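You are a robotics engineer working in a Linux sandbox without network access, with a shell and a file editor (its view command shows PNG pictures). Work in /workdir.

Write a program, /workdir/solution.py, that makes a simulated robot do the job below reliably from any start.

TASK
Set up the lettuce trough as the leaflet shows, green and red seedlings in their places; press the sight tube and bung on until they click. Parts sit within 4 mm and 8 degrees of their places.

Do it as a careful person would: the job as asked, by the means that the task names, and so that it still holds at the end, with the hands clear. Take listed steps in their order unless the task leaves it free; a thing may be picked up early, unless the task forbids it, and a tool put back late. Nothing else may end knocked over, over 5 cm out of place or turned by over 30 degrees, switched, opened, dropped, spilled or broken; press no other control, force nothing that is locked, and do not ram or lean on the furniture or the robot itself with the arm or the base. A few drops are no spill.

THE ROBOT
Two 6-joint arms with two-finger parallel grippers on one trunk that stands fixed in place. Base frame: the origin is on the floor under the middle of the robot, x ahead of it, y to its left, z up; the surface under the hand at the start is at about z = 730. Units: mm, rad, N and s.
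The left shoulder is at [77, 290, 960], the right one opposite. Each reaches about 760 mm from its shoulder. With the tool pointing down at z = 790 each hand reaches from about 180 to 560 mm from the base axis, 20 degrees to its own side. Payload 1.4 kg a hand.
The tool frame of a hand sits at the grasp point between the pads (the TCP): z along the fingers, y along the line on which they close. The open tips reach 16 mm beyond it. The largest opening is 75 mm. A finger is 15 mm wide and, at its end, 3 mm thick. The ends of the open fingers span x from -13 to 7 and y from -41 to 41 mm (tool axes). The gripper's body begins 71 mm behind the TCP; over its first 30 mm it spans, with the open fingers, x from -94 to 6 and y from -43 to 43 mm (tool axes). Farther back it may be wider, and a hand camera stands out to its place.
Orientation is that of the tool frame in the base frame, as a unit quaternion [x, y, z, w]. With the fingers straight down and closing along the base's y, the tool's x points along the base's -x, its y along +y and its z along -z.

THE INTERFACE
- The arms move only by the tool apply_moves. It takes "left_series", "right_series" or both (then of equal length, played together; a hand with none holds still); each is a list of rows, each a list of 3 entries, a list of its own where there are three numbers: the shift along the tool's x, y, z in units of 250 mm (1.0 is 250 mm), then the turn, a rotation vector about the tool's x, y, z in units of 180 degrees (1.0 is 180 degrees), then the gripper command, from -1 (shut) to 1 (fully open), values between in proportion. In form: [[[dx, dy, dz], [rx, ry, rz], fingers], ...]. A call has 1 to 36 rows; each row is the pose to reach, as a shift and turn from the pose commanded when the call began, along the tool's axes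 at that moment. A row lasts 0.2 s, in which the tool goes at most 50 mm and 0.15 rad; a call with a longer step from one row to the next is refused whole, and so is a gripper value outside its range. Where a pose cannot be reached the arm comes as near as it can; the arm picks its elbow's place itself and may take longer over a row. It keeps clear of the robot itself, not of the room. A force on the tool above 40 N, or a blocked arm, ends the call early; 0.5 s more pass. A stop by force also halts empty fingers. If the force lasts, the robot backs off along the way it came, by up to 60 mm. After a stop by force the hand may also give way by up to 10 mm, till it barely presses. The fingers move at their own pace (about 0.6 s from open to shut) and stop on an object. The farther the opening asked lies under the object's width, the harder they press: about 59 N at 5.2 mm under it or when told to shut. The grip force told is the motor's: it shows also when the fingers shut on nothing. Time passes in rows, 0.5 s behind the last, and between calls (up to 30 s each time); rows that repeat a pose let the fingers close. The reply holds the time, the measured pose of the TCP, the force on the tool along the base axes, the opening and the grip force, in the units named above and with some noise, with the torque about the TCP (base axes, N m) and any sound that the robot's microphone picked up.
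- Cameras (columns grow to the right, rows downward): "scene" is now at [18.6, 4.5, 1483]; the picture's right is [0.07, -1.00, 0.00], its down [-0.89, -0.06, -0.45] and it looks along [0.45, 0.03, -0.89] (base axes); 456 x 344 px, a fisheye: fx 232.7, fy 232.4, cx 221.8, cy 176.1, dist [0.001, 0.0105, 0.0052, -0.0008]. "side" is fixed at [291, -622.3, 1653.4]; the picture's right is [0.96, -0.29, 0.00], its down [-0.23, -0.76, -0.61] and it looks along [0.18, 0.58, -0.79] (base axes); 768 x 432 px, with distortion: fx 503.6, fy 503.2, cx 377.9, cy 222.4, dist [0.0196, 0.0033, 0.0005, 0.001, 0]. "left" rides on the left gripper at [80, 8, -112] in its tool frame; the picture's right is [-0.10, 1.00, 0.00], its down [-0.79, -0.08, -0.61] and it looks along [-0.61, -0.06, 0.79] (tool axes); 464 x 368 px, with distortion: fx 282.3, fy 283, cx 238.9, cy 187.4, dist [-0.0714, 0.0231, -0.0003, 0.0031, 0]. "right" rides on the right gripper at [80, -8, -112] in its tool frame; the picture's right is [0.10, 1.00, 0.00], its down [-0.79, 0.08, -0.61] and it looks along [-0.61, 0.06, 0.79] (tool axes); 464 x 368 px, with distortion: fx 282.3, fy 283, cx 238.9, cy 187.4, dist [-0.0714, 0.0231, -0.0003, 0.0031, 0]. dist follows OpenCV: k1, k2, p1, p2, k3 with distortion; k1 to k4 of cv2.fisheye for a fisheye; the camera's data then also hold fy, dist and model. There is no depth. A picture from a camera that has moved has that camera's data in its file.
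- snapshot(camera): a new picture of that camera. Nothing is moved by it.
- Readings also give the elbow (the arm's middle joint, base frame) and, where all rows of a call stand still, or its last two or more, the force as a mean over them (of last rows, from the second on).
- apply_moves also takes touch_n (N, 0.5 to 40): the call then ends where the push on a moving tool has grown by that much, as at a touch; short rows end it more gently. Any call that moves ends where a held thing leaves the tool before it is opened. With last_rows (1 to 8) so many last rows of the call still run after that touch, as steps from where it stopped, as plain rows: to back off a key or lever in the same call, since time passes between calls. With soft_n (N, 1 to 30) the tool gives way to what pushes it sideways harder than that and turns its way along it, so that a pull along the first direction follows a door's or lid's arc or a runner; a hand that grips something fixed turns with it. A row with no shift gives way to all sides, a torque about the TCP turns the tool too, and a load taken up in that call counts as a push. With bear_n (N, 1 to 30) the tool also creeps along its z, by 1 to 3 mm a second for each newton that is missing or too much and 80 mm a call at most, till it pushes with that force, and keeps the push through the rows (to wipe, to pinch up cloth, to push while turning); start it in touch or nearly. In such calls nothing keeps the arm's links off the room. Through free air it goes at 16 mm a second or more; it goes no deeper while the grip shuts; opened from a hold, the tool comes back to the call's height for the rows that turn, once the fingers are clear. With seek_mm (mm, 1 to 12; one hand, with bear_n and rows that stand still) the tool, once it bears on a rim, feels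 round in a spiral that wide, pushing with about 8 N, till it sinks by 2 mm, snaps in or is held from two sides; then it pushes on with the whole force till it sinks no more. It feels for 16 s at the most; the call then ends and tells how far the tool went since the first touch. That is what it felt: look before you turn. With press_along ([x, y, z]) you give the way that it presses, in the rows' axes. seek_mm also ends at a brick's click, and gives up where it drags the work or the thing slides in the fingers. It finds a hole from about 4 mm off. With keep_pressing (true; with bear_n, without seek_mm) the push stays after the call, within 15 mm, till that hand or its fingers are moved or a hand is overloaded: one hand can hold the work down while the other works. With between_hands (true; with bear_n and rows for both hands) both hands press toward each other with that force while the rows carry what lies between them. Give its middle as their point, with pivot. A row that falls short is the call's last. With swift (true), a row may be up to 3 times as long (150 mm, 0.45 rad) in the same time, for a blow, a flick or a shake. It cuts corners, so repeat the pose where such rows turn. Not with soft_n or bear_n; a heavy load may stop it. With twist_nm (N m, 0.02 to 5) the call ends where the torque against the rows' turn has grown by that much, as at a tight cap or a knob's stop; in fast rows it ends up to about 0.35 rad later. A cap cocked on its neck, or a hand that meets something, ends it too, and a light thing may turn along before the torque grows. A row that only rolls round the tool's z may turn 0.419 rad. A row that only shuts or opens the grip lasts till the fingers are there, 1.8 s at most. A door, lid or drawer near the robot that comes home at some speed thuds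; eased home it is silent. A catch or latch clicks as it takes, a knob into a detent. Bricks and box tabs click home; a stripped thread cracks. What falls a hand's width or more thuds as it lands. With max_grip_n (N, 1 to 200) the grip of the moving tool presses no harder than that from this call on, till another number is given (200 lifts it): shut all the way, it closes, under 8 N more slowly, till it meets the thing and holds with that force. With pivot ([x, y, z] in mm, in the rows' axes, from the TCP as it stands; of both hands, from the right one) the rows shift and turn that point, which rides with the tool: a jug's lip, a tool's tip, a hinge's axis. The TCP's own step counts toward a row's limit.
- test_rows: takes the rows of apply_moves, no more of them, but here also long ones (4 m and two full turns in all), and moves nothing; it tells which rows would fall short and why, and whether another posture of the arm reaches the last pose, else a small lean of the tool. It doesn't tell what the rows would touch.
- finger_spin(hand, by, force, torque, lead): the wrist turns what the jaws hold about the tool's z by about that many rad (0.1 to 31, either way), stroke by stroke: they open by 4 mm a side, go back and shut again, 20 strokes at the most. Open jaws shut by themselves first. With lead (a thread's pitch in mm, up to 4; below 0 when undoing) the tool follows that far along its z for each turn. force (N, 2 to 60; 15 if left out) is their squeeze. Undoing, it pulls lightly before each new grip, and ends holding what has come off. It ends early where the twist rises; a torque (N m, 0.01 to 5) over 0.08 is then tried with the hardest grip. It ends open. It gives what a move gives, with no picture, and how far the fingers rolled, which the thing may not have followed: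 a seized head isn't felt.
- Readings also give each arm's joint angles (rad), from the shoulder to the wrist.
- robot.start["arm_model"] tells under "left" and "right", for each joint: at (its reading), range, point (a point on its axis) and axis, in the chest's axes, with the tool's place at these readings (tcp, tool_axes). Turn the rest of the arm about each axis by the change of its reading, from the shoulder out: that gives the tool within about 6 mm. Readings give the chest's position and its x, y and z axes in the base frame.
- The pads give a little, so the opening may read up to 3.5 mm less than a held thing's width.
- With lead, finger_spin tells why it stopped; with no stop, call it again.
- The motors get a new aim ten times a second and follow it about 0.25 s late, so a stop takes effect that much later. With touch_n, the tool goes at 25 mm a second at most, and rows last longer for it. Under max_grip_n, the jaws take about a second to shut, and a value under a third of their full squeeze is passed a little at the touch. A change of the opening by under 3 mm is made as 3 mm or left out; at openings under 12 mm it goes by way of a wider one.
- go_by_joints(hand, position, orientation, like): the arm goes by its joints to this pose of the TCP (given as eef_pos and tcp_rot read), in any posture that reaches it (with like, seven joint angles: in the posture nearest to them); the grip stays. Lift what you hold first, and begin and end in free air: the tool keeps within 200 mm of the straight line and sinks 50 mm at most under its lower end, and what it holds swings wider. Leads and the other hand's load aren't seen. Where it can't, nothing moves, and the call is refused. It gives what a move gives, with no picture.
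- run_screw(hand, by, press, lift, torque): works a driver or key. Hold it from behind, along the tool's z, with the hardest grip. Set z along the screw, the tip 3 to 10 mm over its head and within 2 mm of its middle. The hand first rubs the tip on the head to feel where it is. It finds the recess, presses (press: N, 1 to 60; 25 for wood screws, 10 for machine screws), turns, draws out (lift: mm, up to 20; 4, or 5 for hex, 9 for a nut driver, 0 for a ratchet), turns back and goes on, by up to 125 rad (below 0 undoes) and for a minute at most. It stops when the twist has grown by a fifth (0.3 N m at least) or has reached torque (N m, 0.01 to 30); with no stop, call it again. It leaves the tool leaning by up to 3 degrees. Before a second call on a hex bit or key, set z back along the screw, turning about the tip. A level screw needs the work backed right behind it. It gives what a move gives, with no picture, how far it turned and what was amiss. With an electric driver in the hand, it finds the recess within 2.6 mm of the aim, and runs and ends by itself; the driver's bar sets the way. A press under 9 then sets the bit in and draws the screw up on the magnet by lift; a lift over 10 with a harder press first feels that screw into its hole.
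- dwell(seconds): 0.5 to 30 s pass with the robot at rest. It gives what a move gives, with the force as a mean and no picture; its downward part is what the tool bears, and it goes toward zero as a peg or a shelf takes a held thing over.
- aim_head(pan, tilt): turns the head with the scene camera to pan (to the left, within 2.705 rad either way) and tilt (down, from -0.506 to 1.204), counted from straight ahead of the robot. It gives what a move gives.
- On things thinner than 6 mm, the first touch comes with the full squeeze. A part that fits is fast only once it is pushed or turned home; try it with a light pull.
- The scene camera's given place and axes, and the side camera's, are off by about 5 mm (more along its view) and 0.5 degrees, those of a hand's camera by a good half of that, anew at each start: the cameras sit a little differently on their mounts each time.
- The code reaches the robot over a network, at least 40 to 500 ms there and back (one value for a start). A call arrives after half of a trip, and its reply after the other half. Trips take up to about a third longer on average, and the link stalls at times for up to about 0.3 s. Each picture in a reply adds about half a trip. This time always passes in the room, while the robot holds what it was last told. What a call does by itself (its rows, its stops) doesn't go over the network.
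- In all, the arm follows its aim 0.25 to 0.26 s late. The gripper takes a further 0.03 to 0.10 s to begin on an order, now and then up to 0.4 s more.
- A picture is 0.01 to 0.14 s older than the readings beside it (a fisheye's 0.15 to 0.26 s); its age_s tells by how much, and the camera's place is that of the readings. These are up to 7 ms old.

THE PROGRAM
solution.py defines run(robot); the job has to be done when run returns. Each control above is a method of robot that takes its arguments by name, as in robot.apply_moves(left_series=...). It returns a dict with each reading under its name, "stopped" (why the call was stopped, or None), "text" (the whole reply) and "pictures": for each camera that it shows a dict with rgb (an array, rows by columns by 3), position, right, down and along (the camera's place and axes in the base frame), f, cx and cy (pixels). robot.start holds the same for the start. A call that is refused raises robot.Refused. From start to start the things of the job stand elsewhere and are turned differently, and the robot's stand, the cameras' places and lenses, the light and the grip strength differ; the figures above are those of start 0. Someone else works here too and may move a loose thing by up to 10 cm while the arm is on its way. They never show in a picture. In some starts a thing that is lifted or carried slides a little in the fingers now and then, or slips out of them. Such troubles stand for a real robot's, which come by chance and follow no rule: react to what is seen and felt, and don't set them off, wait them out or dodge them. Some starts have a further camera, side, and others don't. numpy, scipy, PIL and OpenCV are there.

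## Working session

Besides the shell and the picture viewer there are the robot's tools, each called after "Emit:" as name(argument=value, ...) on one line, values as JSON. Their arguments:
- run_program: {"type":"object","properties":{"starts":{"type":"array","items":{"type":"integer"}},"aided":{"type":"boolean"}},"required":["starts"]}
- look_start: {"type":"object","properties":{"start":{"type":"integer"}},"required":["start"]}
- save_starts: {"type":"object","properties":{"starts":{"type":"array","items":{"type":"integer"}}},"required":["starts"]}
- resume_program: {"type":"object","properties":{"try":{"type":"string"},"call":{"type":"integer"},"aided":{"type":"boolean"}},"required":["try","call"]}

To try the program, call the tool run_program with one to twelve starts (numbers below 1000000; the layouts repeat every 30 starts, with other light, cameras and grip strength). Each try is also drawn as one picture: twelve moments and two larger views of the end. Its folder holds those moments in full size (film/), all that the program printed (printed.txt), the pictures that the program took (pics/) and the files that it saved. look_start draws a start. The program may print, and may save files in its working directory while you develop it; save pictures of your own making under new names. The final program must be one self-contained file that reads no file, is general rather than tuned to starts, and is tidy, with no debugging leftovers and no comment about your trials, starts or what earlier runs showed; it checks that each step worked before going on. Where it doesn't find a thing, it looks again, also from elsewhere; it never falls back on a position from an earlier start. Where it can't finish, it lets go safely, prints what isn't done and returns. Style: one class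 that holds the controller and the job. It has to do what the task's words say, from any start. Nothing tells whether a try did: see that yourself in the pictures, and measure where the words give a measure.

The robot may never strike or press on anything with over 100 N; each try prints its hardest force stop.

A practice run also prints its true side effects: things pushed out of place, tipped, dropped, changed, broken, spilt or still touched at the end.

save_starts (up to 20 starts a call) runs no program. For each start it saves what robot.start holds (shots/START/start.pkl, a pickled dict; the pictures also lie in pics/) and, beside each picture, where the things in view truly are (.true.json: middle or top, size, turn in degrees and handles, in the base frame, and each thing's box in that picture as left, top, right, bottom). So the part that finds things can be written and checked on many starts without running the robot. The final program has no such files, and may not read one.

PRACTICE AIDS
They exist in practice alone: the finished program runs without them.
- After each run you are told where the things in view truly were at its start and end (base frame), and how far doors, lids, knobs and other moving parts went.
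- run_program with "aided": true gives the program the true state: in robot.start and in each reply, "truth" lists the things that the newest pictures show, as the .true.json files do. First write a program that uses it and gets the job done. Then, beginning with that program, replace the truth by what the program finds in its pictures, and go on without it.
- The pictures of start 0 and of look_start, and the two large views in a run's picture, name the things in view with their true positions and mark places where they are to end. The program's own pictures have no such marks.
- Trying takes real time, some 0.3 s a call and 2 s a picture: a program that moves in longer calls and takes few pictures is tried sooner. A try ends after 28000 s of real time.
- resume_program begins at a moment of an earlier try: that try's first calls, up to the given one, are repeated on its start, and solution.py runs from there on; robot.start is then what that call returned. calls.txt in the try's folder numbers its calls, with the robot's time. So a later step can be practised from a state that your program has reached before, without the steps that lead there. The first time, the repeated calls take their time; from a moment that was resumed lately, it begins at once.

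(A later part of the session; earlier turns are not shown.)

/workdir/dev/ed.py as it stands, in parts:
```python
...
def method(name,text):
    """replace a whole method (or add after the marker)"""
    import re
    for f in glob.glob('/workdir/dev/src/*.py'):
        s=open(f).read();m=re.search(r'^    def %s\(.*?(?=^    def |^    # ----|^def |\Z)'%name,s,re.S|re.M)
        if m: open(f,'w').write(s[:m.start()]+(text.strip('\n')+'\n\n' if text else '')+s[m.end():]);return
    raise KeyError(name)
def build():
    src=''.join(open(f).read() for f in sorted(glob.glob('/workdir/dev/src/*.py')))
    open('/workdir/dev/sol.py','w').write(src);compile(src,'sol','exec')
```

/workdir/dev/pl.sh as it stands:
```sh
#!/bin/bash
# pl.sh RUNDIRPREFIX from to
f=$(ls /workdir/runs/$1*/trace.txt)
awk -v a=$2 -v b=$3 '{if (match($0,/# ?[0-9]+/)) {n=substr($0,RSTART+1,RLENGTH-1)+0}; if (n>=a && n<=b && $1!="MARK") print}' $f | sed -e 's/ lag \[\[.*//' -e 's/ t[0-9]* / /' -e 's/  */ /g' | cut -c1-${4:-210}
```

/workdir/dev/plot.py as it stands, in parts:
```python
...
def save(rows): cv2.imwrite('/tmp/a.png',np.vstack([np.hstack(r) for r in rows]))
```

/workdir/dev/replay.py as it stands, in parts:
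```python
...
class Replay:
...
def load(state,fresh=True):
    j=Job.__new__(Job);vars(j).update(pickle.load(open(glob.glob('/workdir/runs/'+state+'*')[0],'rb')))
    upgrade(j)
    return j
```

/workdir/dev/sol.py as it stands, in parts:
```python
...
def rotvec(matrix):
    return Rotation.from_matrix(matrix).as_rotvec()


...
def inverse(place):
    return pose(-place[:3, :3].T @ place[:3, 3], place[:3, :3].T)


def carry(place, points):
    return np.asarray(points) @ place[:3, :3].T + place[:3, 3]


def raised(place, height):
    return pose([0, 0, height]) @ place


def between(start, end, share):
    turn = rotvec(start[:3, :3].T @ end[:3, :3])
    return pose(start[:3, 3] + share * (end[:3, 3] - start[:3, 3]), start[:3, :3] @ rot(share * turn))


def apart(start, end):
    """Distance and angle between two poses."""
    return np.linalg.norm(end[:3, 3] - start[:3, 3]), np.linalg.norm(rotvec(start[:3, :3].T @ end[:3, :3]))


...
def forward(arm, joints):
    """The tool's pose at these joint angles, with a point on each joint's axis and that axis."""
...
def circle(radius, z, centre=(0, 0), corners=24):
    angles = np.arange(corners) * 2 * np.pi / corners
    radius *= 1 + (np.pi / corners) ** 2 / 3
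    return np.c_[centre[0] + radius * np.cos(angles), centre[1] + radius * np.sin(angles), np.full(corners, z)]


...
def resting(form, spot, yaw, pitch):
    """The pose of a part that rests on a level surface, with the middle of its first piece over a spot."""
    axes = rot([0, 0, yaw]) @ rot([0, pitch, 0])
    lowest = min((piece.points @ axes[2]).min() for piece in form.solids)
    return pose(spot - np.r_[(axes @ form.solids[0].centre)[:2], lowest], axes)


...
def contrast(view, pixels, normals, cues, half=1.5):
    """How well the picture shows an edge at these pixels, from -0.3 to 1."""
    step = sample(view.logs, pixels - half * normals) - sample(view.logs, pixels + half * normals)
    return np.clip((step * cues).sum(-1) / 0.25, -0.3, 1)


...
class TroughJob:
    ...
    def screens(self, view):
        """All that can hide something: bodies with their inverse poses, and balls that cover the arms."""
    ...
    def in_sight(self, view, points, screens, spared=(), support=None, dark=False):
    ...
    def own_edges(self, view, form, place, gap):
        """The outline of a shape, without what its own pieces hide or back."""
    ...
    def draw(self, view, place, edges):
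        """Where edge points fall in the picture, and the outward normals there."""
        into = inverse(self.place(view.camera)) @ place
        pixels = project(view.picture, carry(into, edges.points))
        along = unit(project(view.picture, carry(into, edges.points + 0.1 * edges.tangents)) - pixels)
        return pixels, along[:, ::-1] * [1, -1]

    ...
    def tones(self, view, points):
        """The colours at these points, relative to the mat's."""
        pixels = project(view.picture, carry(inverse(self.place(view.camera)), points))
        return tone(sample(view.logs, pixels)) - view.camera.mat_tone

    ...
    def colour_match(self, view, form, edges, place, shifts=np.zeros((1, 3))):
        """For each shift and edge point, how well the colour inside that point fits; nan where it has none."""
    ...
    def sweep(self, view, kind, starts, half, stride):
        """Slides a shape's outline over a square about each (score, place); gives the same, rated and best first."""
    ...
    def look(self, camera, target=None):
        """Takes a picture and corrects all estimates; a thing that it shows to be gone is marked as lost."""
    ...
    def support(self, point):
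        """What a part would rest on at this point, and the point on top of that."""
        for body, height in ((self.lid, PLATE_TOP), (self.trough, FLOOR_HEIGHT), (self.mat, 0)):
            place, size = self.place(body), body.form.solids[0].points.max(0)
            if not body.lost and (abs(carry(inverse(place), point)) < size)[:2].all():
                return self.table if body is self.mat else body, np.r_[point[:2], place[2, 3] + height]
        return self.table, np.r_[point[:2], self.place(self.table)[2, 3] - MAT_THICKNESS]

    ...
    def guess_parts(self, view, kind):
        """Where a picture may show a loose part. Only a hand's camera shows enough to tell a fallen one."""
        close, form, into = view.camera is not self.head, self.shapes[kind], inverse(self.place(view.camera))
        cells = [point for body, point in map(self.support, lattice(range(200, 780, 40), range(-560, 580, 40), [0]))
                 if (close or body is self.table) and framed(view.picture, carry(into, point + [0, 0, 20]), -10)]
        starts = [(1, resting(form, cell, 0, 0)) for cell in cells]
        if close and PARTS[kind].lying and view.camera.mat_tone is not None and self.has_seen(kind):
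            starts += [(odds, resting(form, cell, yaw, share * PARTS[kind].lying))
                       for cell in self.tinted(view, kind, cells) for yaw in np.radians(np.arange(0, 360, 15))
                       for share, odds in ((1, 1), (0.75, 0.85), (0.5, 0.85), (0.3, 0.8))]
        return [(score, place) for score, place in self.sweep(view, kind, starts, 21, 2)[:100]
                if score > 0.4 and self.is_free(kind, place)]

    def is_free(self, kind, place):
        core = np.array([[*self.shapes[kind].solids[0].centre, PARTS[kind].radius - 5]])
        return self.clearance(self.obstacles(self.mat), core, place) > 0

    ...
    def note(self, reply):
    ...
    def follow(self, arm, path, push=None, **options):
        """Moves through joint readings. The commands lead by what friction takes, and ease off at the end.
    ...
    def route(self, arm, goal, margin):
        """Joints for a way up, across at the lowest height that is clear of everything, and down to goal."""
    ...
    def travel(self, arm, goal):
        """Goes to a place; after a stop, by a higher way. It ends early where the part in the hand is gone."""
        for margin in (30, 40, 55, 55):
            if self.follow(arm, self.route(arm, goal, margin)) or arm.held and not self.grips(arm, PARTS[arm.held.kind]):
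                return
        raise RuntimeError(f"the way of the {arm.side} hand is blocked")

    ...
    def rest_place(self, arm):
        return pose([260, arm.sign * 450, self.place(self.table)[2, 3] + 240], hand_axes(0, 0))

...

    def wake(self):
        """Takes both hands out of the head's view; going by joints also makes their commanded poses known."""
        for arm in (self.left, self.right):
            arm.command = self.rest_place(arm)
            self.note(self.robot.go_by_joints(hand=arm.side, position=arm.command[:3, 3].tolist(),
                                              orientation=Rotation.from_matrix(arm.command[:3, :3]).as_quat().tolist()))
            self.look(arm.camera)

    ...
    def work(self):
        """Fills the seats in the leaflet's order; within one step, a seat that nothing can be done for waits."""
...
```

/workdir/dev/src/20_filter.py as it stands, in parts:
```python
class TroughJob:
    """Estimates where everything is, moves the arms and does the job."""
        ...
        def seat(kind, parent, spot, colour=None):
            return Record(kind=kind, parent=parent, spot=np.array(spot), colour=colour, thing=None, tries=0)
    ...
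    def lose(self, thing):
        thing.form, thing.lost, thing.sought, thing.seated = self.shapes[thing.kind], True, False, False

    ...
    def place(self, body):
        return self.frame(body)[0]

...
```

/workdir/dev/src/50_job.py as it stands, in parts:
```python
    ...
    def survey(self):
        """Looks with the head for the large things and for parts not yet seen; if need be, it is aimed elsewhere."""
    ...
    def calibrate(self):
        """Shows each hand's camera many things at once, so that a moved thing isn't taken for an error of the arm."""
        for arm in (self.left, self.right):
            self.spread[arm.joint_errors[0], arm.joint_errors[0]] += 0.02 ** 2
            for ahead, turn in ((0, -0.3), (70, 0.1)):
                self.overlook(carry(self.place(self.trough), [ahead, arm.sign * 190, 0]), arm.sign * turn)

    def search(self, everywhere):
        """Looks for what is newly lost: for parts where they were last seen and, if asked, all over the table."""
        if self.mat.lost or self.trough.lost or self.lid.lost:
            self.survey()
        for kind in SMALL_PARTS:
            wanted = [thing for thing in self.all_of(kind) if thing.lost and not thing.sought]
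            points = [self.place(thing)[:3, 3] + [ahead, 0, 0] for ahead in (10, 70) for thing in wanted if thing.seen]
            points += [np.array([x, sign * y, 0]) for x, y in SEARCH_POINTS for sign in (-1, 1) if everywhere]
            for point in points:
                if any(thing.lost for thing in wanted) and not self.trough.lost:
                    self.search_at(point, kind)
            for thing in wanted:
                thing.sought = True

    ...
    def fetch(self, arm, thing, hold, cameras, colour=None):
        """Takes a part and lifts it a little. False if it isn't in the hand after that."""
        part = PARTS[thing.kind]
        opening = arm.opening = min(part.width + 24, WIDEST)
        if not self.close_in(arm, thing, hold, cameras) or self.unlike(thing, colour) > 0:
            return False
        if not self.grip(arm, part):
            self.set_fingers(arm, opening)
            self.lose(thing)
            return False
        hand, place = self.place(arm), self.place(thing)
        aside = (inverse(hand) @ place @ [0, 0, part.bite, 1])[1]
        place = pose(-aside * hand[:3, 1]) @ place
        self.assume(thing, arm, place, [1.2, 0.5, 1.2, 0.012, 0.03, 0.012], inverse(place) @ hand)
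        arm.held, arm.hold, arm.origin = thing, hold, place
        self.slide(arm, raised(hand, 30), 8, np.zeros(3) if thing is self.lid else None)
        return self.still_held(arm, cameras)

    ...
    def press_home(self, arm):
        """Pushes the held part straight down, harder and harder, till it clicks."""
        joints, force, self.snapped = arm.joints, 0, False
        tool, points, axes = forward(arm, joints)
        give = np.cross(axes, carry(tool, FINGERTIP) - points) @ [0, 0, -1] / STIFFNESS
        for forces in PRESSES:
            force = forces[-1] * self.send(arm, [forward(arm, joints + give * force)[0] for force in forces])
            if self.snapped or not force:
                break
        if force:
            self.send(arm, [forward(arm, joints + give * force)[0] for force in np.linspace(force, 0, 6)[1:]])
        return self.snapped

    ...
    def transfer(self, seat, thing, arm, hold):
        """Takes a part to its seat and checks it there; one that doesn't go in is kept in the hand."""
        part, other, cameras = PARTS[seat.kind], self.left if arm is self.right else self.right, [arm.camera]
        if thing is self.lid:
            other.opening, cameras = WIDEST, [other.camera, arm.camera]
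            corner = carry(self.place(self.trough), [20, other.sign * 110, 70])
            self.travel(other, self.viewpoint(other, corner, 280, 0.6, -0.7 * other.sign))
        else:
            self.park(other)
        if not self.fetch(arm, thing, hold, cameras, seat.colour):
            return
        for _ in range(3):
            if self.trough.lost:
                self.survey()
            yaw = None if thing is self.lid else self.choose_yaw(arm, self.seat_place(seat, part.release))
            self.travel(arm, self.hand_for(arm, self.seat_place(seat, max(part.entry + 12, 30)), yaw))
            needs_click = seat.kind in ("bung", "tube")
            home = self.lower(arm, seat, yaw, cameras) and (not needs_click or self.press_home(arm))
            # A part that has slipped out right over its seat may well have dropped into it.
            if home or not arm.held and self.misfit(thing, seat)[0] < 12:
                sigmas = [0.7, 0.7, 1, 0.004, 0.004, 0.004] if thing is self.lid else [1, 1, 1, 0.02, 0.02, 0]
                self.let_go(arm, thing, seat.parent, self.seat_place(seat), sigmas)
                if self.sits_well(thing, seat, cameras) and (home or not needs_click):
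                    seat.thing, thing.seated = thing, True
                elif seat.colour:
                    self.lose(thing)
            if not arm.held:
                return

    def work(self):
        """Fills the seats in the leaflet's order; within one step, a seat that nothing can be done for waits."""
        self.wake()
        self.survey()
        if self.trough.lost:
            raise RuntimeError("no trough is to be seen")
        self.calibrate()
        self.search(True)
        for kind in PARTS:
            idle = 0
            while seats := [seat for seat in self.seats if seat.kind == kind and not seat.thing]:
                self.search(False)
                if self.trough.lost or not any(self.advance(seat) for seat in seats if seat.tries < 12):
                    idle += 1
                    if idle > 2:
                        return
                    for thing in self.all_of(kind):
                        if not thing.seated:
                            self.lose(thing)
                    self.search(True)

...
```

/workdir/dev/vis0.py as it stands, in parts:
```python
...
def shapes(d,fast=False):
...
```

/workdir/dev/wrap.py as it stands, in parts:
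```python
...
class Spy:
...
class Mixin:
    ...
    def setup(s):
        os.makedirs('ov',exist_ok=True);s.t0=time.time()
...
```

```bash
cd /workdir; cat dev/wrap.py; cat dev/replay.py; ls runs | tail -20; df -h /workdir | tail -1
```

```text
"""development wrapper: logging, overlays, truth comparison"""
import sys,time,pickle,os,traceback
import sol
from sol import *
from PIL import Image
np.set_printoptions(precision=1,suppress=True,linewidth=200)
NAMES={'lettuce trough':'trough','level float':'float','trough lid':'lid','net cup':'cup','sight tube':'tube','filler bung':'bung'}
class Spy:
    def __init__(s,robot,log): s._r=robot;s._log=log;s.start=robot.start;s.Refused=robot.Refused;s.n=0;s.truth=None
    def __getattr__(s,name):
        f=getattr(s._r,name)
        def g(**kw):
            r=f(**kw);s.n+=1;s._log.append((name,kw,r))
            if 'truth' in r: s.truth=r['truth']
            if name!='snapshot':
                t=[l for l in r['text'].split('\n') if not l.startswith(('left','right','chest','head','time','stops so','truth'))]
                if t: print('   #',s.n,'TEXT',t)
            return r
        return g
def overlay(j,v,sc=1.5):
    im=cv2.resize(v.picture['rgb'],None,fx=sc,fy=sc,interpolation=cv2.INTER_CUBIC)
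    for p in getattr(v,'parts',[]):
        px,n=j.draw(v,j.place(p.body),p.edges)
        for u,m in zip(px,p.matched):
            if np.abs(u).max()<2000: cv2.circle(im,tuple((((u+.5)*sc-.5)*16).astype(int)),13,(255,255,0) if m else (255,0,255),-1,cv2.LINE_AA,4)
    return im if v.camera.name=='scene' else im[::-1,::-1]
class Mixin:
    quiet=False
    def setup(s):
        os.makedirs('ov',exist_ok=True);s.t0=time.time()
    def say(s,*a): print('#%d t%.0f'%(s.robot.n,s.reading['time']),*a)
    def look(s,camera,*a):
        b0=s.place(camera);before=[t for t in s.things if t.lost]
        v=super().look(camera,*a);b1=s.place(camera)
        Image.fromarray(overlay(s,v)).save('ov/%03d.jpg'%s.robot.n,quality=88)
        s.say('look',camera.name,'jump',(b1-b0)[:3,3],'%.1f'%np.degrees(apart(b0,b1)[1]),' '.join(f'{p.body.kind[:4]}{len(p.matched)}:{p.match:.2f}' for p in v.parts if p.match<.8 or p.body.parent.side),*['LOST '+t.kind for t in s.things if t.lost and all(t is not b for b in before)],s.compare(v))
        return v
    def compare(s,v):
        T=s.robot.truth
        if not T: return ''
        T=T['things'] if isinstance(T,dict) else T
        tr=[t for t in T if t['name']=='lettuce trough']
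        if tr: s.ref=pose(np.array(tr[0]['centre'])-[0,0,34],rot([0,0,np.radians(tr[0]['yaw']+90)]))
        if not hasattr(s,'ref') or s.trough.lost: return ''
        out=''
        for th in s.things:
            if th.parent is s.table and th is not getattr(s,'focus',None) or th.lost or th.parent is not s.table and not th.parent.side and th is not getattr(s,'focus',None): continue
            c=carry(inverse(s.place(s.trough))@s.place(th),[0,0,{'cup':22.5}.get(th.kind,PARTS[th.kind].height/2)])
            m=[(carry(inverse(s.ref),t['centre']),t) for t in T if NAMES.get(t['name'],'seedling' if 'seedling' in t['name'] else '')==th.kind]
            if m:
                b,t=min(m,key=lambda a:np.linalg.norm(a[0]-c));out+=f' | {th.kind} true {b} tilt {t["tilt"]} err {c-b} lean {np.degrees(lean(s.place(th))):.1f}'
        return out
    def adopt(s,view,thing,support,place):
        r=super().adopt(view,thing,support,place)
        P=s.place(thing) if r else place
        s.say('adopt',thing.kind,P[:3,3],'lean %.0f head %.0f'%(np.degrees(lean(P)),np.degrees(heading(P))),r,*(['ev %d %.2f'%s.evidence(view.parts,thing),'votes %.2f %.2f'%tuple(thing.votes.values()),s.nearest(thing)] if r else []))
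        if r and s.robot.n: Image.fromarray(overlay(s,view)).save('ov/%03d.jpg'%s.robot.n,quality=88)
        return r
    def nearest(s,th):
        m=[t for t in s.robot.truth or [] if th.kind in t['name']]
        if not m or th.kind not in PARTS: return ''
        c=carry(s.place(th),[0,0,PARTS[th.kind].height/2]);t=min(m,key=lambda t:np.linalg.norm(c-t['centre']))
        return 'TRUE tilt %d err %s'%(t['tilt'],c-t['centre'])
    odds={};armed=False;dropped=()
    def wake(s):
        if not s.robot.n: super().wake()
    moves={};moved=()
    def dice(s):
        if not hasattr(s,'rng'): s.rng=np.random.default_rng(int(abs(s.reading['left_wrist_force'][0]*1e3+s.state[8]*1e6))%100000)
        return s.rng
    def corrupt(s,thing,key):
        if key in s.moved or s.dice().random()>=s.moves.get(key,0): return
        s.moved=[*s.moved,key]
        for _ in range(50):
            r=s.rng.uniform(8,90);a=s.rng.uniform(0,6.3)
            d=np.array([r*np.cos(a)*(.3 if thing.form.rims else 1),r*np.sin(a),0]);t=s.rng.normal()*.04
            if thing.form.rims or s.clearance(s.obstacles(thing,s.mat),np.array([[0,0,35,34.]]),pose(d)@s.place(thing))>0: break
        thing.base=pose(d)@thing.base@pose(axes=rot([0,0,t]));s.say('INJECT move',thing.kind,d,'%.1f'%np.degrees(t))
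    def install(s,seat,thing):
        s.corrupt(thing,thing.kind);return super().install(seat,thing)
    def fetch(s,arm,thing,*a):
        r=super().fetch(arm,thing,*a)
        if r: s.corrupt(s.trough,'trough_'+thing.kind)
        if s.odds:
            if not hasattr(s,'rng'): s.rng=np.random.default_rng(int(abs(s.reading['left_wrist_force'][0]*1e3+s.state[8]*1e6))%100000)
            s.armed=r and all(thing is not t for t in s.dropped) and s.rng.random()<s.odds.get(thing.kind,0)
        return r
    def send(s,arm,commands,**o):
        if s.armed and arm.held and len(commands)>12:
            s.armed=False;s.dropped=[*s.dropped,arm.held];k=s.rng.integers(2,8)
            steps=[inverse(arm.command)@p for p in commands[:k+2]]
            rows=[[(st[:3,3]/250).tolist(),(rotvec(st[:3,:3])/np.pi).tolist(),2*(arm.opening if i<k else min(75,arm.width+12))/75-1] for i,st in enumerate(steps)]
            s.note(s.robot.apply_moves(**{arm.side+'_series':rows}));arm.command=commands[k+1]
            if s.reading['stopped']:
                for a in (s.left,s.right): a.command=forward(a,a.joints)[0]
            s.say('INJECT',arm.held.kind,'row',k,s.place(arm.held)[:3,3])
            super().send(arm,[arm.command]*4);return False
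        return super().send(arm,commands,**o)
    def plan_righting(s,arm,thing):
        t=time.time();s.focus=thing;r=super().plan_righting(arm,thing)
        d=lambda M:'%s yaw %.0f tilt %.0f'%(M[:3,3],np.degrees(heading(M)),np.degrees(np.arctan2((rot([0,0,-heading(M)])@M[:3,2])[0],-M[2,2])))
        s.say('RIGHT',thing.kind,s.place(thing)[:3,3],'head %.0f'%np.degrees(heading(s.place(thing))),*([None] if r is None else ['pick',d(s.place(thing)@r[0]),'put',d(r[1]@r[0]),'lean %.0f'%np.degrees(lean(r[1]))]),'took %.1f'%(time.time()-t))
        return r
    def settle(s,arm,goal,*a,**k):
        r=super().settle(arm,goal,*a,**k);s.say('settle',arm.side,'off',s.offset(arm,goal),'ang %.1f'%np.degrees(apart(s.place(arm),goal)[1]),'lag',(arm.lag*1000).round().astype(int).tolist());return r
    def slide(s,arm,goal,*a,**k):
        r=super().slide(arm,goal,*a,**k);s.say('slide',arm.side,'off',s.offset(arm,goal),'F',s.reading[arm.side+'_wrist_force'],'w',arm.width);return r
    def travel(s,arm,goal,*a,**k):
        r=super().travel(arm,goal,*a,**k);s.say('travel',arm.side,goal[:3,3],'off',s.offset(arm,goal),'w',arm.width);return r
    def set_fingers(s,arm,*a,**k):
        r=super().set_fingers(arm,*a,**k);s.say('fingers',a,'w',arm.width,'f',s.reading[arm.side+'_grasp_force']);return r
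    def plan_hold(s,arm,thing,*a,**k):
        s.focus=thing;h=super().plan_hold(arm,thing,*a,**k)
        if h is None: s.say('PLAN',thing.kind,None)
        else: M=s.place(thing)@h;s.say('PLAN',thing.kind,s.place(thing)[:3,3],'yaw %.0f tilt %.0f room %.0f'%(np.degrees(heading(M)),180-np.degrees(lean(M)),s.clearance(s.obstacles(thing),hand_cloud(min(75,PARTS[thing.kind].width+24)),M)),'real %.0f'%(time.time()-s.t0))
        return h
    def misfit(s,thing,seat):
        r=super().misfit(thing,seat)
        if getattr(s,'mute',0): return r
        there=inverse(s.seat_place(seat))@s.place(thing);s.say('misfit',thing.kind,there[:3,3],'lean %.1f'%np.degrees(r[2]),'yaw %.1f'%np.degrees(heading(there)) if thing.kind=='lid' else '');return r
    def leaf_colours(s,view,t):
        r=super().leaf_colours(view,t)
        if t.form is s.shapes['planted']: s.say('leaves',{k:round(float(v),2) for k,v in r.items()})
        return r
    def rub_in(s,*a):
        s.mute=True;super().rub_in(*a);s.mute=False;s.say('rubbed')
    def transfer(s,*a):
        s.mute=False;super().transfer(*a)
    def sweep(s,view,kind,starts,half,stride):
        t=time.time();r=super().sweep(view,kind,starts,half,stride)
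        if view.camera is not s.head: s.say('sweep',kind,len(starts),'%.1fs'%(time.time()-t),*['%.2f(%d,%d h%d p%d)'%(a,*P[:2,3],np.degrees(heading(P)),np.degrees(lean(P))) for a,P in r[:5]])
        return r
    def advance(s,seat):
        k=[i for i,x in enumerate(s.seats) if x is seat][0];s.say('==== STEP',k,seat.kind,seat.colour,seat.spot);mark(s,'s%02d_%03d'%(k,s.robot.n))
        s.mute=True;r=super().advance(seat);s.mute=False;s.say('==== END',k,'OK' if seat.thing else 'FAILED' if r else 'FAILED no plan');return r
    def store(s,name='state.pkl'):
        d={k:v for k,v in vars(s).items() if k!='robot'};pickle.dump(d,open(name,'wb'))
class Job(Mixin,TroughJob): pass
def launch(robot,script,state=None):
    log=[];spy=Spy(robot,log);real=sys.stdout;sys.stdout=open('trace.txt','w',buffering=1)
    if state:
        j=Job.__new__(Job);vars(j).update(pickle.load(open(state,'rb')));j.robot=spy;spy.n=j.calls;upgrade(j)
    else: j=Job(spy)
    j.setup()
    try: script(j)
    except Exception: traceback.print_exc(file=sys.stdout)
    if spy.truth:
        try: spy.snapshot(camera='scene');print('SUM',verdict(spy.truth))
        except Exception: traceback.print_exc(file=sys.stdout)
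    pickle.dump(dict(start=dict(robot.start),log=log),open('log.pkl','wb'))
    sys.stdout=real
    print(*[l[:150] for l in open('trace.txt') if 'not done' in l or 'Error' in l or 'trouble' in l or l.startswith('stopped:') or 'SUM' in l][-8:],'real %.0f sim %.0f calls %d'%(time.time()-j.t0,j.reading['time'],spy.n))
def mark(j,name):
    j.calls=j.robot.n;j.store(name+'.pkl');print('MARK',name,'call',j.calls)

def verdict(T):
    by=lambda w:[t for t in T if w in t['name']]
    lid,tr=by('lid')[0],by('lettuce trough')[0];yaw=np.radians((lid['yaw']+tr['yaw'])/2+90)
    ref=inverse(pose(np.array(lid['centre'])-[0,0,16],rot([0,0,yaw])));out=[]
    for w,spots,z in (('float',[SPIGOT],-13),('cup',CUP_HOLES,-2),('red',CUP_HOLES[::2],18),('green',CUP_HOLES[1::2],18),('tube',[SPIGOT],34),('bung',[FILL_HOLE],14)):
        e=[min(np.linalg.norm(carry(ref,t['centre'])-[*p,z]) for p in spots) for t in by(w)]
        if e: out.append('%s%d %.1f/%d'%(w,len(e),max(e),max(t['tilt'] for t in by(w))))
    return 'lid %.1f/%d '%(np.linalg.norm(np.array(lid['centre'])-tr['centre']-[0,0,43]),lid['tilt'])+' '.join(out)

def upgrade(j):
    j.shapes=kit_shapes()
    for t in j.things:
        if not hasattr(t,'seen'): t.seen=True
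        if not hasattr(t,'alarm'): t.alarm=.45
        t.form=j.shapes['planted' if t.kind=='seedling' and t.seated else t.kind]
    for a in (j.left,j.right):
        if not hasattr(a,'origin'): a.origin=None
    if not hasattr(j,'glance'): j.glance=0.45
    for x in j.seats:
        if not hasattr(x,'tries'): x.tries=0
import glob,pickle,sys
from wrap import *
class Replay:
    class Refused(Exception): pass
    def __init__(s,n):
        s.dir=glob.glob(f'/workdir/runs/{n}*')[0];d=pickle.load(open(s.dir+'/log.pkl','rb'));s.start=d['start'];s.log=d['log'];s.k=0
    def __getattr__(s,name):
        def g(**kw):
            n,k,r=s.log[s.k];s.k+=1
            assert n==name,(n,name,s.k);return r
        return g

def load(state,fresh=True):
    j=Job.__new__(Job);vars(j).update(pickle.load(open(glob.glob('/workdir/runs/'+state+'*')[0],'rb')))
    upgrade(j)
    return j
047_start23
047_start24
048_start12
048_start20
048_start24
048_start25
048_start26
048_start27
049_start24
049_start28
049_start29
049_start30
049_start31
049_start32
050_start24
050_start28
050_start29
050_start30
050_start32
050_start33
/dev/vda        252G  8.8G   73G  11% /
```

```bash
cd /workdir/dev; ./pl.sh 050_start33 1 46 230 | grep -v "TEXT\|travel" | head -60
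```

```text
#2 look left jump [ 1.6 -0.3 -4.2] 2.1 fing65:1.00 fing65:0.95 
#4 look right jump [-0. -1. -2.2] 2.1 fing63:1.00 fing67:1.00 
#6 look scene jump [ 28.7 -0.1 1493.4] 155.1 
#6 adopt mat [590.8 34.6 731. ] lean 0 head -0 True ev 204 0.79 votes 0.00 0.00 
#6 adopt trough [506.7 33.9 731. ] lean 0 head -0 True ev 112 0.90 votes 0.00 0.00 
#6 adopt lid [683.8 34.3 731.1] lean 0 head -0 True ev 104 1.00 votes 0.00 0.00 TRUE tilt 0 err [21.8 4.3 -7.4]
#6 adopt seedling [ 485.2 -277.5 731. ] lean 0 head -0 True ev 10 1.00 votes 0.00 0.73 TRUE tilt 0 err [20.2 2.5 -7.5]
#6 adopt seedling [ 485.7 -353.9 730.8] lean 0 head -0 True ev 10 1.00 votes 0.67 0.00 TRUE tilt 0 err [20.7 1.1 -7.7]
#6 adopt seedling [ 487. -203. 730.7] lean 0 head -0 True ev 10 1.00 votes 0.72 0.00 TRUE tilt 0 err [22. 2. -7.8]
#6 adopt seedling [ 568.5 -203.3 730.6] lean 0 head -0 True ev 11 1.00 votes 0.73 0.00 TRUE tilt 0 err [23.5 1.7 -7.9]
#6 adopt seedling [ 568.1 -354.8 730.6] lean 0 head -0 True ev 10 1.00 votes 0.00 0.55 TRUE tilt 0 err [23.1 0.2 -7.9]
#6 adopt seedling [ 568.1 -279.2 730.6] lean 0 head -0 True ev 9 1.00 votes 0.00 0.58 TRUE tilt 0 err [23.1 0.8 -7.9]
#6 adopt cup [489.1 421.2 730.4] lean 0 head -0 True ev 14 1.00 votes 0.00 0.00 TRUE tilt 0 err [24.1 6.2 -8.6]
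#6 adopt cup [489.5 345.3 730.3] lean 0 head -0 True ev 17 1.00 votes 0.00 0.00 TRUE tilt 0 err [24.5 5.3 -8.7]
#6 adopt cup [570.9 270.8 730.2] lean 0 head -0 True ev 18 1.00 votes 0.00 0.00 TRUE tilt 0 err [25.9 5.8 -8.8]
#6 adopt cup [571.9 422.7 730.1] lean 0 head -0 True ev 16 1.00 votes 0.00 0.00 TRUE tilt 0 err [26.9 7.7 -8.9]
#6 adopt cup [571.6 346.3 730. ] lean 0 head -0 True ev 17 1.00 votes 0.00 0.00 TRUE tilt 0 err [26.6 6.3 -9. ]
#6 adopt cup [490.5 271.1 729.9] lean 0 head -0 True ev 19 1.00 votes 0.00 0.00 TRUE tilt 0 err [25.5 6.1 -9.1]
#6 adopt bung [671.3 306.1 729.9] lean 0 head -0 True ev 9 1.00 votes 0.00 0.00 
#6 adopt tube [ 663. -275. 729.9] lean 0 head -0 False
#6 adopt tube [ 661. -277. 729.9] lean 0 head -0 False
#8 look left jump [ 26.3 8.7 -14.4] 3.5 trou103:0.69 mat16:0.75 fing60:0.90 fing65:0.75 
#10 look left jump [-0.4 -1. -3.2] 0.4 fing65:0.88 fing65:0.97 trou55:0.71 
#13 look right jump [ 19.6 -11.2 -15.2] 1.7 seed13:0.15 trou97:0.59 cup4:0.75 seed4:0.00 fing57:1.00 fing61:0.92 
#15 look right jump [1.1 0.8 0.3] 0.4 trou82:0.77 mat47:0.62 fing63:0.98 fing67:0.93 
#17 look right jump [0.8 2.4 0.7] 0.2 mat40:0.50 fing63:0.98 fing67:1.00 
#17 sweep float 93 0.7s 0.46(687,-213 h0 p0) 0.33(661,-213 h0 p0) 0.18(619,-119 h0 p0) 0.17(629,-83 h0 p0) 0.16(721,-121 h0 p0)
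#19 look right jump [ 0. 0.7 -1.2] 0.4 mat44:0.45 fing63:1.00 fing67:0.91 
#19 sweep float 1 0.0s 0.04(690,-216 h0 p0)
#22 look left jump [ 1.6 -2.5 -1. ] 0.4 fing65:1.00 fing65:0.95 trou35:0.77 
#22 sweep float 94 0.7s 0.27(719,35 h0 p0) 0.25(639,179 h0 p0) 0.24(683,177 h0 p0) 0.22(735,117 h0 p0) 0.19(739,115 h0 p0)
#25 look right jump [ 0.1 0.7 -0.6] 0.3 mat61:0.43 fing56:1.00 fing57:1.00 trou43:0.76 
#25 sweep float 127 1.8s 0.27(673,-101 h0 p0) 0.25(407,-295 h0 p0) 0.23(581,-261 h0 p0) 0.20(619,-119 h0 p0) 0.19(715,-73 h0 p0)
#28 look left jump [ 1. 0.5 -2.1] 0.2 fing45:1.00 fing58:0.93 trou43:0.70 
#28 sweep float 127 2.7s 0.26(667,495 h0 p0) 0.23(727,123 h0 p0) 0.21(409,293 h0 p0) 0.20(349,455 h0 p0) 0.20(679,85 h0 p0)
#31 look right jump [1.5 0.7 1.2] 0.5 mat40:0.32 fing49:0.98 fing67:0.93 
#31 sweep float 110 2.3s 0.29(665,-459 h0 p0) 0.24(405,-271 h0 p0) 0.22(339,-351 h0 p0) 0.18(661,-459 h0 p0) 0.17(605,-219 h0 p0)
#34 look left jump [ 4.1 -2.6 1.1] 0.7 fing65:1.00 fing48:1.00 
#34 sweep float 110 1.9s 0.43(621,179 h0 p0) 0.22(407,303 h0 p0) 0.22(461,253 h0 p0) 0.21(781,239 h0 p0) 0.17(345,351 h0 p0)
#37 look right jump [-0.7 0.1 -0.7] 0.4 mat55:0.64 fing63:0.97 fing67:1.00 trou144:0.78 
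#37 sweep float 138 2.9s 0.27(655,-379 h0 p0) 0.23(711,7 h0 p0) 0.22(501,-267 h0 p0) 0.21(709,-115 h0 p0) 0.20(661,-115 h0 p0)
#40 look left jump [-0.4 -4.8 -1.4] 0.9 bung9:0.00 fing65:0.78 fing65:0.80 
#40 sweep float 137 2.4s 0.67(669,-215 h0 p0) 0.60(671,-219 h0 p0) 0.55(661,-209 h0 p0) 0.30(633,-181 h0 p0) 0.30(699,-247 h0 p0)
#43 look right jump [-0.4 0.2 -0.1] 0.1 trou28:0.68 mat44:0.57 fing63:0.98 fing67:0.99 
#43 sweep float 3 0.1s 0.42(667,-213 h0 p0) 0.33(665,-212 h0 p0) 0.29(674,-215 h0 p0)
#43 adopt float [ 666.2 -212.4 728. ] lean 0 head -0 True ev 38 0.85 votes 0.00 0.00 TRUE tilt 0 err [ 21.2 -7.4 -11. ]
#45 look right jump [ 0.3 -0.6 0.6] 0.4 mat42:0.55 floa18:0.72 fing63:0.97 fing67:1.00 
#45 sweep tube 93 1.2s 0.77(665,-287 h0 p0) 0.58(661,-287 h0 p0) 0.22(601,-445 h0 p0) 0.22(581,-429 h0 p0) 0.17(559,-483 h0 p0)
```

```bash
cd /workdir/dev; cat > t_sw.py <<'E'
import os,sys
os.makedirs('/tmp/w',exist_ok=True);os.chdir('/tmp/w');sys.path.insert(0,'/workdir/dev')
from replay import *
class Stop(Exception): pass
class J(Job):
    def say(s,*a): pass
    def guess_parts(s,view,kind):
        if view.camera is not s.head:
            pickle.dump((view,{k:v for k,v in vars(s).items() if k!='robot'}),open('/tmp/w/v.pkl','wb'));raise Stop
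        return super().guess_parts(view,kind)
r=Replay('050_start33');j=J(Spy(r,[]));j.setup()
try: j.work()
except Stop: print('ok',j.robot.n)
E
python3 t_sw.py | tail -3
cat > t_sw2.py <<'E'
import os,sys
os.chdir('/tmp/w');sys.path.insert(0,'/workdir/dev')
from replay import *
view,d=pickle.load(open('/tmp/w/v.pkl','rb'));j=TroughJob.__new__(TroughJob);vars(j).update(d)
form=j.shapes['float']
im=cv2.resize(view.picture['rgb'],None,fx=4,fy=4,interpolation=cv2.INTER_CUBIC)
print(view.camera.mat_tone)
for (x,y),col in (((666,-212),(255,255,0)),((687,-213),(0,255,255))):
    P=resting(form,j.support(np.array([x,y,0.]))[1],0,0)
    e=j.own_edges(view,form,P,2.0);seen=j.in_sight(view,carry(P,e.points),j.screens(view))
    px,n=j.draw(view,P,e);c=contrast(view,px,n,e.cues);f=j.colour_match(view,form,e,P)[0]
    for k in (0,1): m=e.pieces==k;print(x,k,m.sum(),seen[m].mean(),'contrast',c[m&seen].mean(),'colour',np.nanmean(f[m&seen]))
    print(j.tones(view,carry(P,[[0,0,20],[0,0,10],[0,0,60]])).round(2).tolist())
    for u,s in zip(px,seen): cv2.circle(im,tuple(((u+.5)*4).astype(int)),1,col if s else (255,0,255),-1)
c=(px.mean(0)*4).astype(int);Image.fromarray(im[max(c[1]-250,0):c[1]+250,max(c[0]-300,0):c[0]+300][::-1,::-1]).save('/tmp/a.png')
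E
python3 t_sw2.py
```

```text
ok 17
[ 5.1 -0.2  0. ]
666 0 44 1.0 contrast 0.518476823459972 colour 0.733165500011068
666 1 33 0.6666666666666666 contrast 1.0 colour 0.6859190033964652
[[0.39, 0.17, -0.06], [-0.01, 0.14, -0.07], [-0.29, 0.74, -0.05]]
687 0 42 0.7857142857142857 contrast 0.577992119066643 colour 0.8561093366049982
687 1 35 0.5428571428571428 contrast 0.7031636990998921 colour 0.5717981940328968
[[-0.54, 0.94, -0.08], [-0.52, 0.88, -0.1], [-0.45, 1.03, -0.08]]
```

View /tmp/a.png

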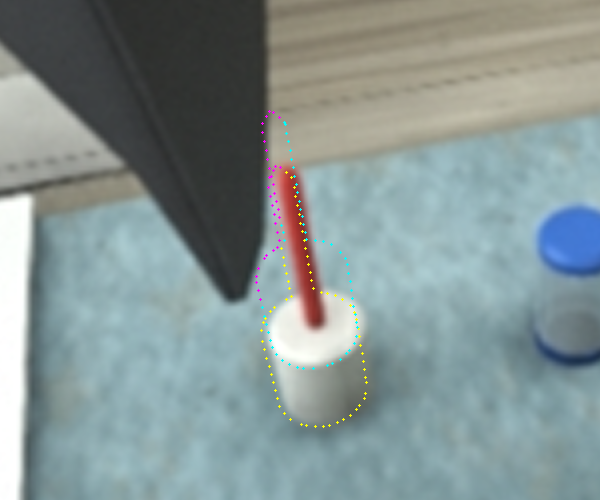

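```bash
cd /workdir; cp -r dev/src dev/bak/src_050; cat > /tmp/e.py <<'E'
import sys;sys.path.insert(0,'/workdir/dev');from ed import *
sub('''                       for share, odds in ((1, 1), (0.75, 0.85), (0.5, 0.85), (0.3, 0.8))]
        return [(score, place) for score, place in self.sweep(view, kind, starts, 21, 2)[:100]
                if score > 0.4 and self.is_free(kind, place)]
''','''                       for share, odds in ((1, 1), (0.75, 0.72), (0.5, 0.72), (0.3, 0.64))]
        rough = [guess for guess in self.sweep(view, kind, starts, 21, 2)[:120] if guess[0] > 0.22]
        return [(score ** 0.5, place) for score, place in self.sweep(view, kind, rough, 8, 1)
                if score ** 0.5 > 0.4 and self.is_free(kind, place)]
''')
method('send','''
    def send(self, arm, commands, give=40, **options):
        """Runs through commanded tool poses, one a row where the steps allow.

        False if the call was stopped, or if the hand ends farther than give (mm) from its command.
        """
        poses = []
        for start, end in zip([arm.command] + commands, commands):
            distance, angle = apart(start, end)
            count = 1 + int(max(distance / 48, angle / 0.145))
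            poses += [between(start, end, (k + 1) / count) for k in range(count)]
        while poses:
            steps = [inverse(arm.command) @ place for place in poses[:36]]
            rows = [[(step[:3, 3] / 250).tolist(), (rotvec(step[:3, :3]) / np.pi).tolist(),
                     2 * arm.opening / WIDEST - 1] for step in steps]
            self.note(self.robot.apply_moves(**{arm.side + "_series": rows}, **options))
            if self.reading["stopped"]:
                for either in (self.left, self.right):
                    either.command = forward(either, either.joints)[0]
                return False
            arm.command, poses = poses[len(steps) - 1], poses[36:]
            if apart(arm.command, forward(arm, arm.joints)[0])[0] > give:
                self.go_by_joints(arm, raised(forward(arm, arm.joints)[0], 15))
                return False
        return True

    def go_by_joints(self, arm, command):
        """Goes to a pose given outright, so that the commanded pose is known afterwards."""
        self.note(self.robot.go_by_joints(hand=arm.side, position=command[:3, 3].tolist(),
                                          orientation=Rotation.from_matrix(command[:3, :3]).as_quat().tolist(),
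                                          like=list(self.reading[arm.side + "_joint angles"])))
        arm.command = command
''')
method('wake','''
    def wake(self):
        """Takes both hands out of the head's view."""
        for arm in (self.left, self.right):
            self.go_by_joints(arm, self.rest_place(arm))
            self.look(arm.camera)
''')
sub('''            force = forces[-1] * self.send(arm, [forward(arm, joints + give * force)[0] for force in forces])
''','''            force = forces[-1] * self.send(arm, [forward(arm, joints + give * force)[0] for force in forces], np.inf)
''')
sub('''        for margin in (30, 40, 55, 55):
            if self.follow(arm, self.route(arm, goal, margin)) or''','''        for margin in np.array([30, 40, 55, 55]) + 100 * (self.trough.lost or self.lid.lost):
            if self.follow(arm, self.route(arm, goal, margin)) or''')
sub('''        if not self.fetch(arm, thing, hold, cameras, seat.colour):
            return
        for _ in range(3):
            if self.trough.lost:
                self.survey()
''','''        self.fetch(arm, thing, hold, cameras, seat.colour)
        for _ in range(3):
            if not arm.held or self.trough.lost:
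                return
''')
sub('''                    self.lose(thing)
            if not arm.held:
                return

''','''                    self.lose(thing)

''')
sub('''        if self.mat.lost or self.trough.lost or self.lid.lost:
            self.survey()
        for kind''','''        if self.mat.lost or self.trough.lost or self.lid.lost:
            self.survey()
            if self.trough.lost:
                return
            self.calibrate()
        for kind''')
sub('''        self.wake()
        self.survey()
        if self.trough.lost:
            raise RuntimeError("no trough is to be seen")
        self.calibrate()
        self.search(True)
''','''        self.wake()
        self.search(True)
''')
build()
E
python3 /tmp/e.py; grep -n "def search" -A18 dev/src/50_job.py | head -24
```

```text
35:    def search(self, everywhere):
36-        """Looks for what is newly lost: for parts where they were last seen and, if asked, all over the table."""
37-        if self.mat.lost or self.trough.lost or self.lid.lost:
38-            self.survey()
39-            if self.trough.lost:
40-                return
41-            self.calibrate()
42-        for kind in SMALL_PARTS:
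43-            wanted = [thing for thing in self.all_of(kind) if thing.lost and not thing.sought]
44-            points = [self.place(thing)[:3, 3] + [ahead, 0, 0] for ahead in (10, 70) for thing in wanted if thing.seen]
45-            points += [np.array([x, sign * y, 0]) for x, y in SEARCH_POINTS for sign in (-1, 1) if everywhere]
46-            for point in points:
47-                if any(thing.lost for thing in wanted) and not self.trough.lost:
48-                    self.search_at(point, kind)
49-            for thing in wanted:
50-                thing.sought = True
51-
52:    def search_at(self, point, kind):
53-        """Looks round a point with a hand's camera; what that suggests is checked from another side."""
54-        self.glance = -self.glance
55-        guesses = self.guess_parts(self.overlook(point, self.glance), kind)
56-        if guesses:
57-            view = self.overlook(guesses[0][1][:3, 3], -self.glance)
58-            self.adopt_parts(view, kind, self.sweep(view, kind, guesses, 4, 1), 0.25)
```

```bash
cd /workdir/dev; cat > t_head.py <<'E'
import os,sys
os.makedirs('/tmp/w',exist_ok=True);os.chdir('/tmp/w');sys.path.insert(0,'/workdir/dev')
from replay import *
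NOM={'float':[(157,-235)],'tube':[(157,-310)],'bung':[(157,270)],'cup':[(x,y) for x in (-23,57) for y in (235,310,385)],'seedling':[(x,y) for x in (-23,57) for y in (-235,-310,-385)]}
seen=set()
for d in sorted(glob.glob('/workdir/runs/0[345]*'),reverse=True):
    st=d.split('start')[1]
    if st in seen or not os.path.exists(d+'/log.pkl'): continue
    r=Replay(os.path.basename(d))
    if r.log[0][0]!='go_by_joints': continue
    seen.add(st);j=TroughJob(r);t=time.time()
    j.wake();j.survey()
    M=inverse(j.place(j.mat));out=[]
    for th in j.things[2:]:
        if th.kind=='lid': continue
        if th.lost: out.append('-'+th.kind);continue
        p=carry(M,j.place(th)[:3,3])[:2]+[92,0]
        e=min(np.linalg.norm(p-q) for q in np.array(NOM[th.kind]))
        if e>7: out.append('%s off %.0f'%(th.kind,e))
    print(st,out,'%.1fs'%(time.time()-t),flush=True)
E
python3 t_head.py
```

```text
33 ['-float', 'cup off 8', 'cup off 9', 'cup off 8', 'cup off 7', 'seedling off 8', 'seedling off 9', 'seedling off 9', 'seedling off 9', 'seedling off 9', 'seedling off 10', 'bung off 8', '-tube'] 9.4s
32 ['float off 11', 'cup off 8', 'cup off 8', 'cup off 8', 'cup off 9', 'cup off 9', 'cup off 9', 'seedling off 9', 'seedling off 9', 'seedling off 9', 'seedling off 9', 'seedling off 10', 'seedling off 10', 'bung off 9', '-tube'] 8.9s
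30 ['float off 10', 'cup off 9', 'cup off 9', 'cup off 10', 'cup off 10', 'cup off 10', 'cup off 9', 'seedling off 10', 'seedling off 10', 'seedling off 11', 'seedling off 10', 'seedling off 10', 'seedling off 9', 'bung off 7', '-tube'] 9.0s
29 ['-float', 'cup off 8', 'cup off 10', 'cup off 9', 'cup off 9', 'cup off 9', 'cup off 10', 'seedling off 9', 'seedling off 9', 'seedling off 9', 'seedling off 10', 'seedling off 10', 'seedling off 11', 'bung off 9', '-tube'] 9.7s
28 ['-float', 'cup off 8', 'cup off 9', 'cup off 8', 'cup off 9', 'cup off 9', 'cup off 8', 'seedling off 9', 'seedling off 11', 'seedling off 10', 'seedling off 10', 'seedling off 11', 'seedling off 10', 'bung off 9', '-tube'] 9.4s
24 ['float off 9', 'cup off 9', 'cup off 8', 'cup off 10', 'cup off 10', 'cup off 10', 'cup off 9', 'seedling off 9', 'seedling off 9', 'seedling off 9', 'seedling off 9', 'seedling off 8', 'seedling off 8', 'bung off 9', '-tube'] 9.1s
31 ['-float', 'cup off 9', 'cup off 9', 'cup off 9', 'cup off 8', 'cup off 10', 'cup off 9', 'seedling off 9', 'seedling off 8', 'seedling off 9', 'seedling off 8', 'seedling off 9', 'seedling off 9', 'bung off 8', '-tube'] 9.4s
27 ['-float', 'cup off 8', 'cup off 8', 'cup off 8', 'cup off 10', 'cup off 9', 'cup off 9', 'seedling off 9', 'seedling off 10', 'seedling off 10', 'seedling off 10', 'seedling off 10', 'seedling off 10', 'bung off 9', '-tube'] 10.0s
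26 ['-float', 'cup off 9', 'cup off 9', 'cup off 9', 'cup off 9', 'cup off 9', 'cup off 8', 'seedling off 9', 'seedling off 8', 'seedling off 9', 'seedling off 9', 'seedling off 9', 'seedling off 9', 'bung off 9', '-tube'] 9.4s
25 ['-float', 'cup off 7', 'cup off 8', 'cup off 7', 'cup off 9', 'cup off 8', 'seedling off 9', 'seedling off 8', 'seedling off 8', 'seedling off 9', 'seedling off 8', 'seedling off 9', 'bung off 9', '-tube'] 9.4s
20 ['-float', 'cup off 7', 'cup off 8', 'cup off 8', 'cup off 8', 'cup off 7', 'seedling off 10', 'seedling off 8', 'seedling off 8', 'seedling off 9', 'seedling off 9', 'seedling off 9', 'bung off 7', '-tube'] 9.1s
12 ['-float', 'cup off 9', 'cup off 7', 'cup off 8', 'cup off 8', 'cup off 8', 'seedling off 9', 'seedling off 9', 'seedling off 8', 'seedling off 8', 'seedling off 10', 'seedling off 9', 'bung off 8', '-tube'] 9.4s
23 ['-float', 'cup off 8', 'cup off 8', 'cup off 8', 'cup off 9', 'cup off 8', 'cup off 9', 'seedling off 9', 'seedling off 10', 'seedling off 10', 'seedling off 8', 'seedling off 10', 'seedling off 9', 'bung off 9', '-tube'] 10.0s
22 ['float off 10', 'cup off 7', 'cup off 8', 'cup off 8', 'cup off 8', 'cup off 8', 'cup off 8', 'seedling off 10', 'seedling off 9', 'seedling off 9', 'seedling off 9', 'seedling off 9', 'seedling off 9', 'bung off 8', '-tube'] 10.3s
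21 ['float off 8', 'cup off 9', 'cup off 9', 'cup off 8', 'cup off 8', 'cup off 8', 'cup off 9', 'seedling off 8', 'seedling off 8', 'seedling off 9', 'seedling off 10', 'seedling off 9', 'seedling off 10', 'bung off 8', '-tube'] 10.2s
19 ['-float', 'cup off 8', 'cup off 9', 'cup off 9', 'cup off 8', 'cup off 9', 'cup off 9', 'seedling off 9', 'seedling off 8', 'seedling off 8', 'seedling off 9', 'seedling off 11', 'seedling off 9', 'bung off 8', '-tube'] 9.8s
7 ['-float', 'cup off 7', 'cup off 8', 'cup off 7', 'cup off 8', 'cup off 8', 'cup off 8', 'seedling off 10', 'seedling off 9', 'seedling off 10', 'seedling off 10', 'seedling off 10', 'seedling off 10', 'bung off 8', '-tube'] 9.8s
6 ['float off 11', 'cup off 8', 'cup off 8', 'cup off 8', 'seedling off 7', 'seedling off 8', 'seedling off 9', 'seedling off 10', 'seedling off 9', 'bung off 9', '-tube'] 9.9s
5 ['-float', 'cup off 7', 'cup off 8', 'cup off 9', 'cup off 8', 'cup off 8', 'seedling off 8', 'seedling off 9', 'seedling off 9', 'seedling off 8', 'seedling off 9', 'seedling off 9', 'bung off 8', '-tube'] 10.0s
4 ['-float', 'cup off 8', 'cup off 8', 'cup off 9', 'cup off 8', 'cup off 9', 'cup off 9', 'seedling off 9', 'seedling off 7', 'seedling off 8', 'seedling off 9', 'seedling off 9', 'seedling off 9', 'bung off 8', '-tube'] 10.2s
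3 ['float off 10', 'cup off 8', 'cup off 9', 'cup off 9', 'cup off 8', 'cup off 8', 'cup off 9', 'seedling off 10', 'seedling off 10', 'seedling off 9', 'seedling off 10', 'seedling off 10', 'seedling off 9', 'bung off 9', '-tube'] 10.3s
2 ['-float', 'cup off 7', 'cup off 7', 'cup off 8', 'cup off 8', 'cup off 8', 'seedling off 9', 'seedling off 8', 'seedling off 9', 'seedling off 10', 'seedling off 8', 'seedling off 9', 'bung off 8', '-tube'] 9.9s
1 ['-float', 'cup off 9', 'cup off 8', 'cup off 9', 'cup off 10', 'cup off 8', 'cup off 9', 'seedling off 10', 'seedling off 9', 'seedling off 9', 'seedling off 9', 'seedling off 10', 'seedling off 9', 'bung off 9', '-tube'] 10.0s
0 ['-float', 'cup off 8', 'cup off 9', 'cup off 7', 'cup off 7', 'cup off 9', 'cup off 9', 'seedling off 10', 'seedling off 8', 'seedling off 10', 'seedling off 9', 'seedling off 9', 'seedling off 10', 'bung off 9', '-tube'] 9.8s
9 ['-float', 'cup off 9', 'cup off 7', 'cup off 9', 'cup off 9', 'cup off 9', 'cup off 8', 'seedling off 10', 'seedling off 10', 'seedling off 10', 'seedling off 10', 'seedling off 9', 'seedling off 10', 'bung off 9', '-tube'] 9.5s
8 ['-float', 'cup off 8', 'cup off 8', 'cup off 8', 'cup off 9', 'cup off 9', 'cup off 8', 'seedling off 10', 'seedling off 9', 'seedling off 10', 'seedling off 9', 'seedling off 11', 'seedling off 10', 'bung off 9', '-tube'] 9.7s
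18 ['cup off 8', 'cup off 8', 'cup off 8', 'cup off 8', 'cup off 9', 'cup off 9', 'seedling off 10', 'seedling off 9', 'seedling off 9', 'seedling off 9', 'seedling off 10', 'seedling off 9', 'bung off 8', '-tube'] 9.4s
17 ['-float', 'cup off 8', 'cup off 8', 'cup off 8', 'cup off 8', 'cup off 7', 'cup off 9', 'seedling off 9', 'seedling off 7', 'seedling off 9', 'seedling off 8', 'seedling off 9', 'seedling off 9', 'bung off 9', '-tube'] 9.5s
16 ['float off 9', 'cup off 9', 'cup off 9', 'cup off 9', 'cup off 10', 'cup off 10', 'cup off 10', 'seedling off 9', 'seedling off 9', 'seedling off 9', 'seedling off 11', 'seedling off 9', 'seedling off 9', 'bung off 9', '-tube'] 9.6s
15 ['-float', 'cup off 7', 'cup off 7', 'cup off 8', 'cup off 8', 'cup off 8', 'cup off 8', 'seedling off 9', 'seedling off 9', 'seedling off 8', 'seedling off 8', 'seedling off 9', 'seedling off 10', 'bung off 8', '-tube'] 10.5s
14 ['-float', 'cup off 7', 'cup off 8', 'cup off 7', 'cup off 8', 'cup off 8', 'cup off 7', 'seedling off 8', 'seedling off 7', 'seedling off 9', 'seedling off 8', 'seedling off 9', 'seedling off 9', 'bung off 9', '-tube'] 10.3s
11 ['float off 10', 'cup off 9', 'cup off 8', 'cup off 9', 'cup off 9', 'cup off 8', 'cup off 9', 'seedling off 8', 'seedling off 9', 'seedling off 9', 'seedling off 10', 'seedling off 8', 'seedling off 10', 'bung off 9', '-tube'] 10.9sTraceback (most recent call last):
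  File "/workdir/dev/t_head.py", line 12, in <module>
    j.wake();j.survey()
             ~~~~~~~~^^
  File "/workdir/dev/sol.py", line 1124, in survey
    self.note(self.robot.aim_head(pan=pan, tilt=tilt))
              ~~~~~~~~~~~~~~~~~~~^^^^^^^^^^^^^^^^^^^^
  File "/workdir/dev/replay.py", line 10, in g
    assert n==name,(n,name,s.k);return r
           ^^^^^^^
AssertionError: ('snapshot', 'aim_head', 7)
```

```bash
cd /workdir; cat solution.py; python3 -c "
import sys;sys.path.insert(0,'dev');from ed import *;build()"
```

```text
import sys
sys.path.insert(0,'/workdir/dev')
from wrap import *
def script(j):
    j.moves=dict(float=.5,lid=1,cup=1,trough_float=.5,trough_lid=.5,trough_cup=.7)
    j.seats=j.seats[:4]
    j.run()
def run(robot): launch(robot,script)
```

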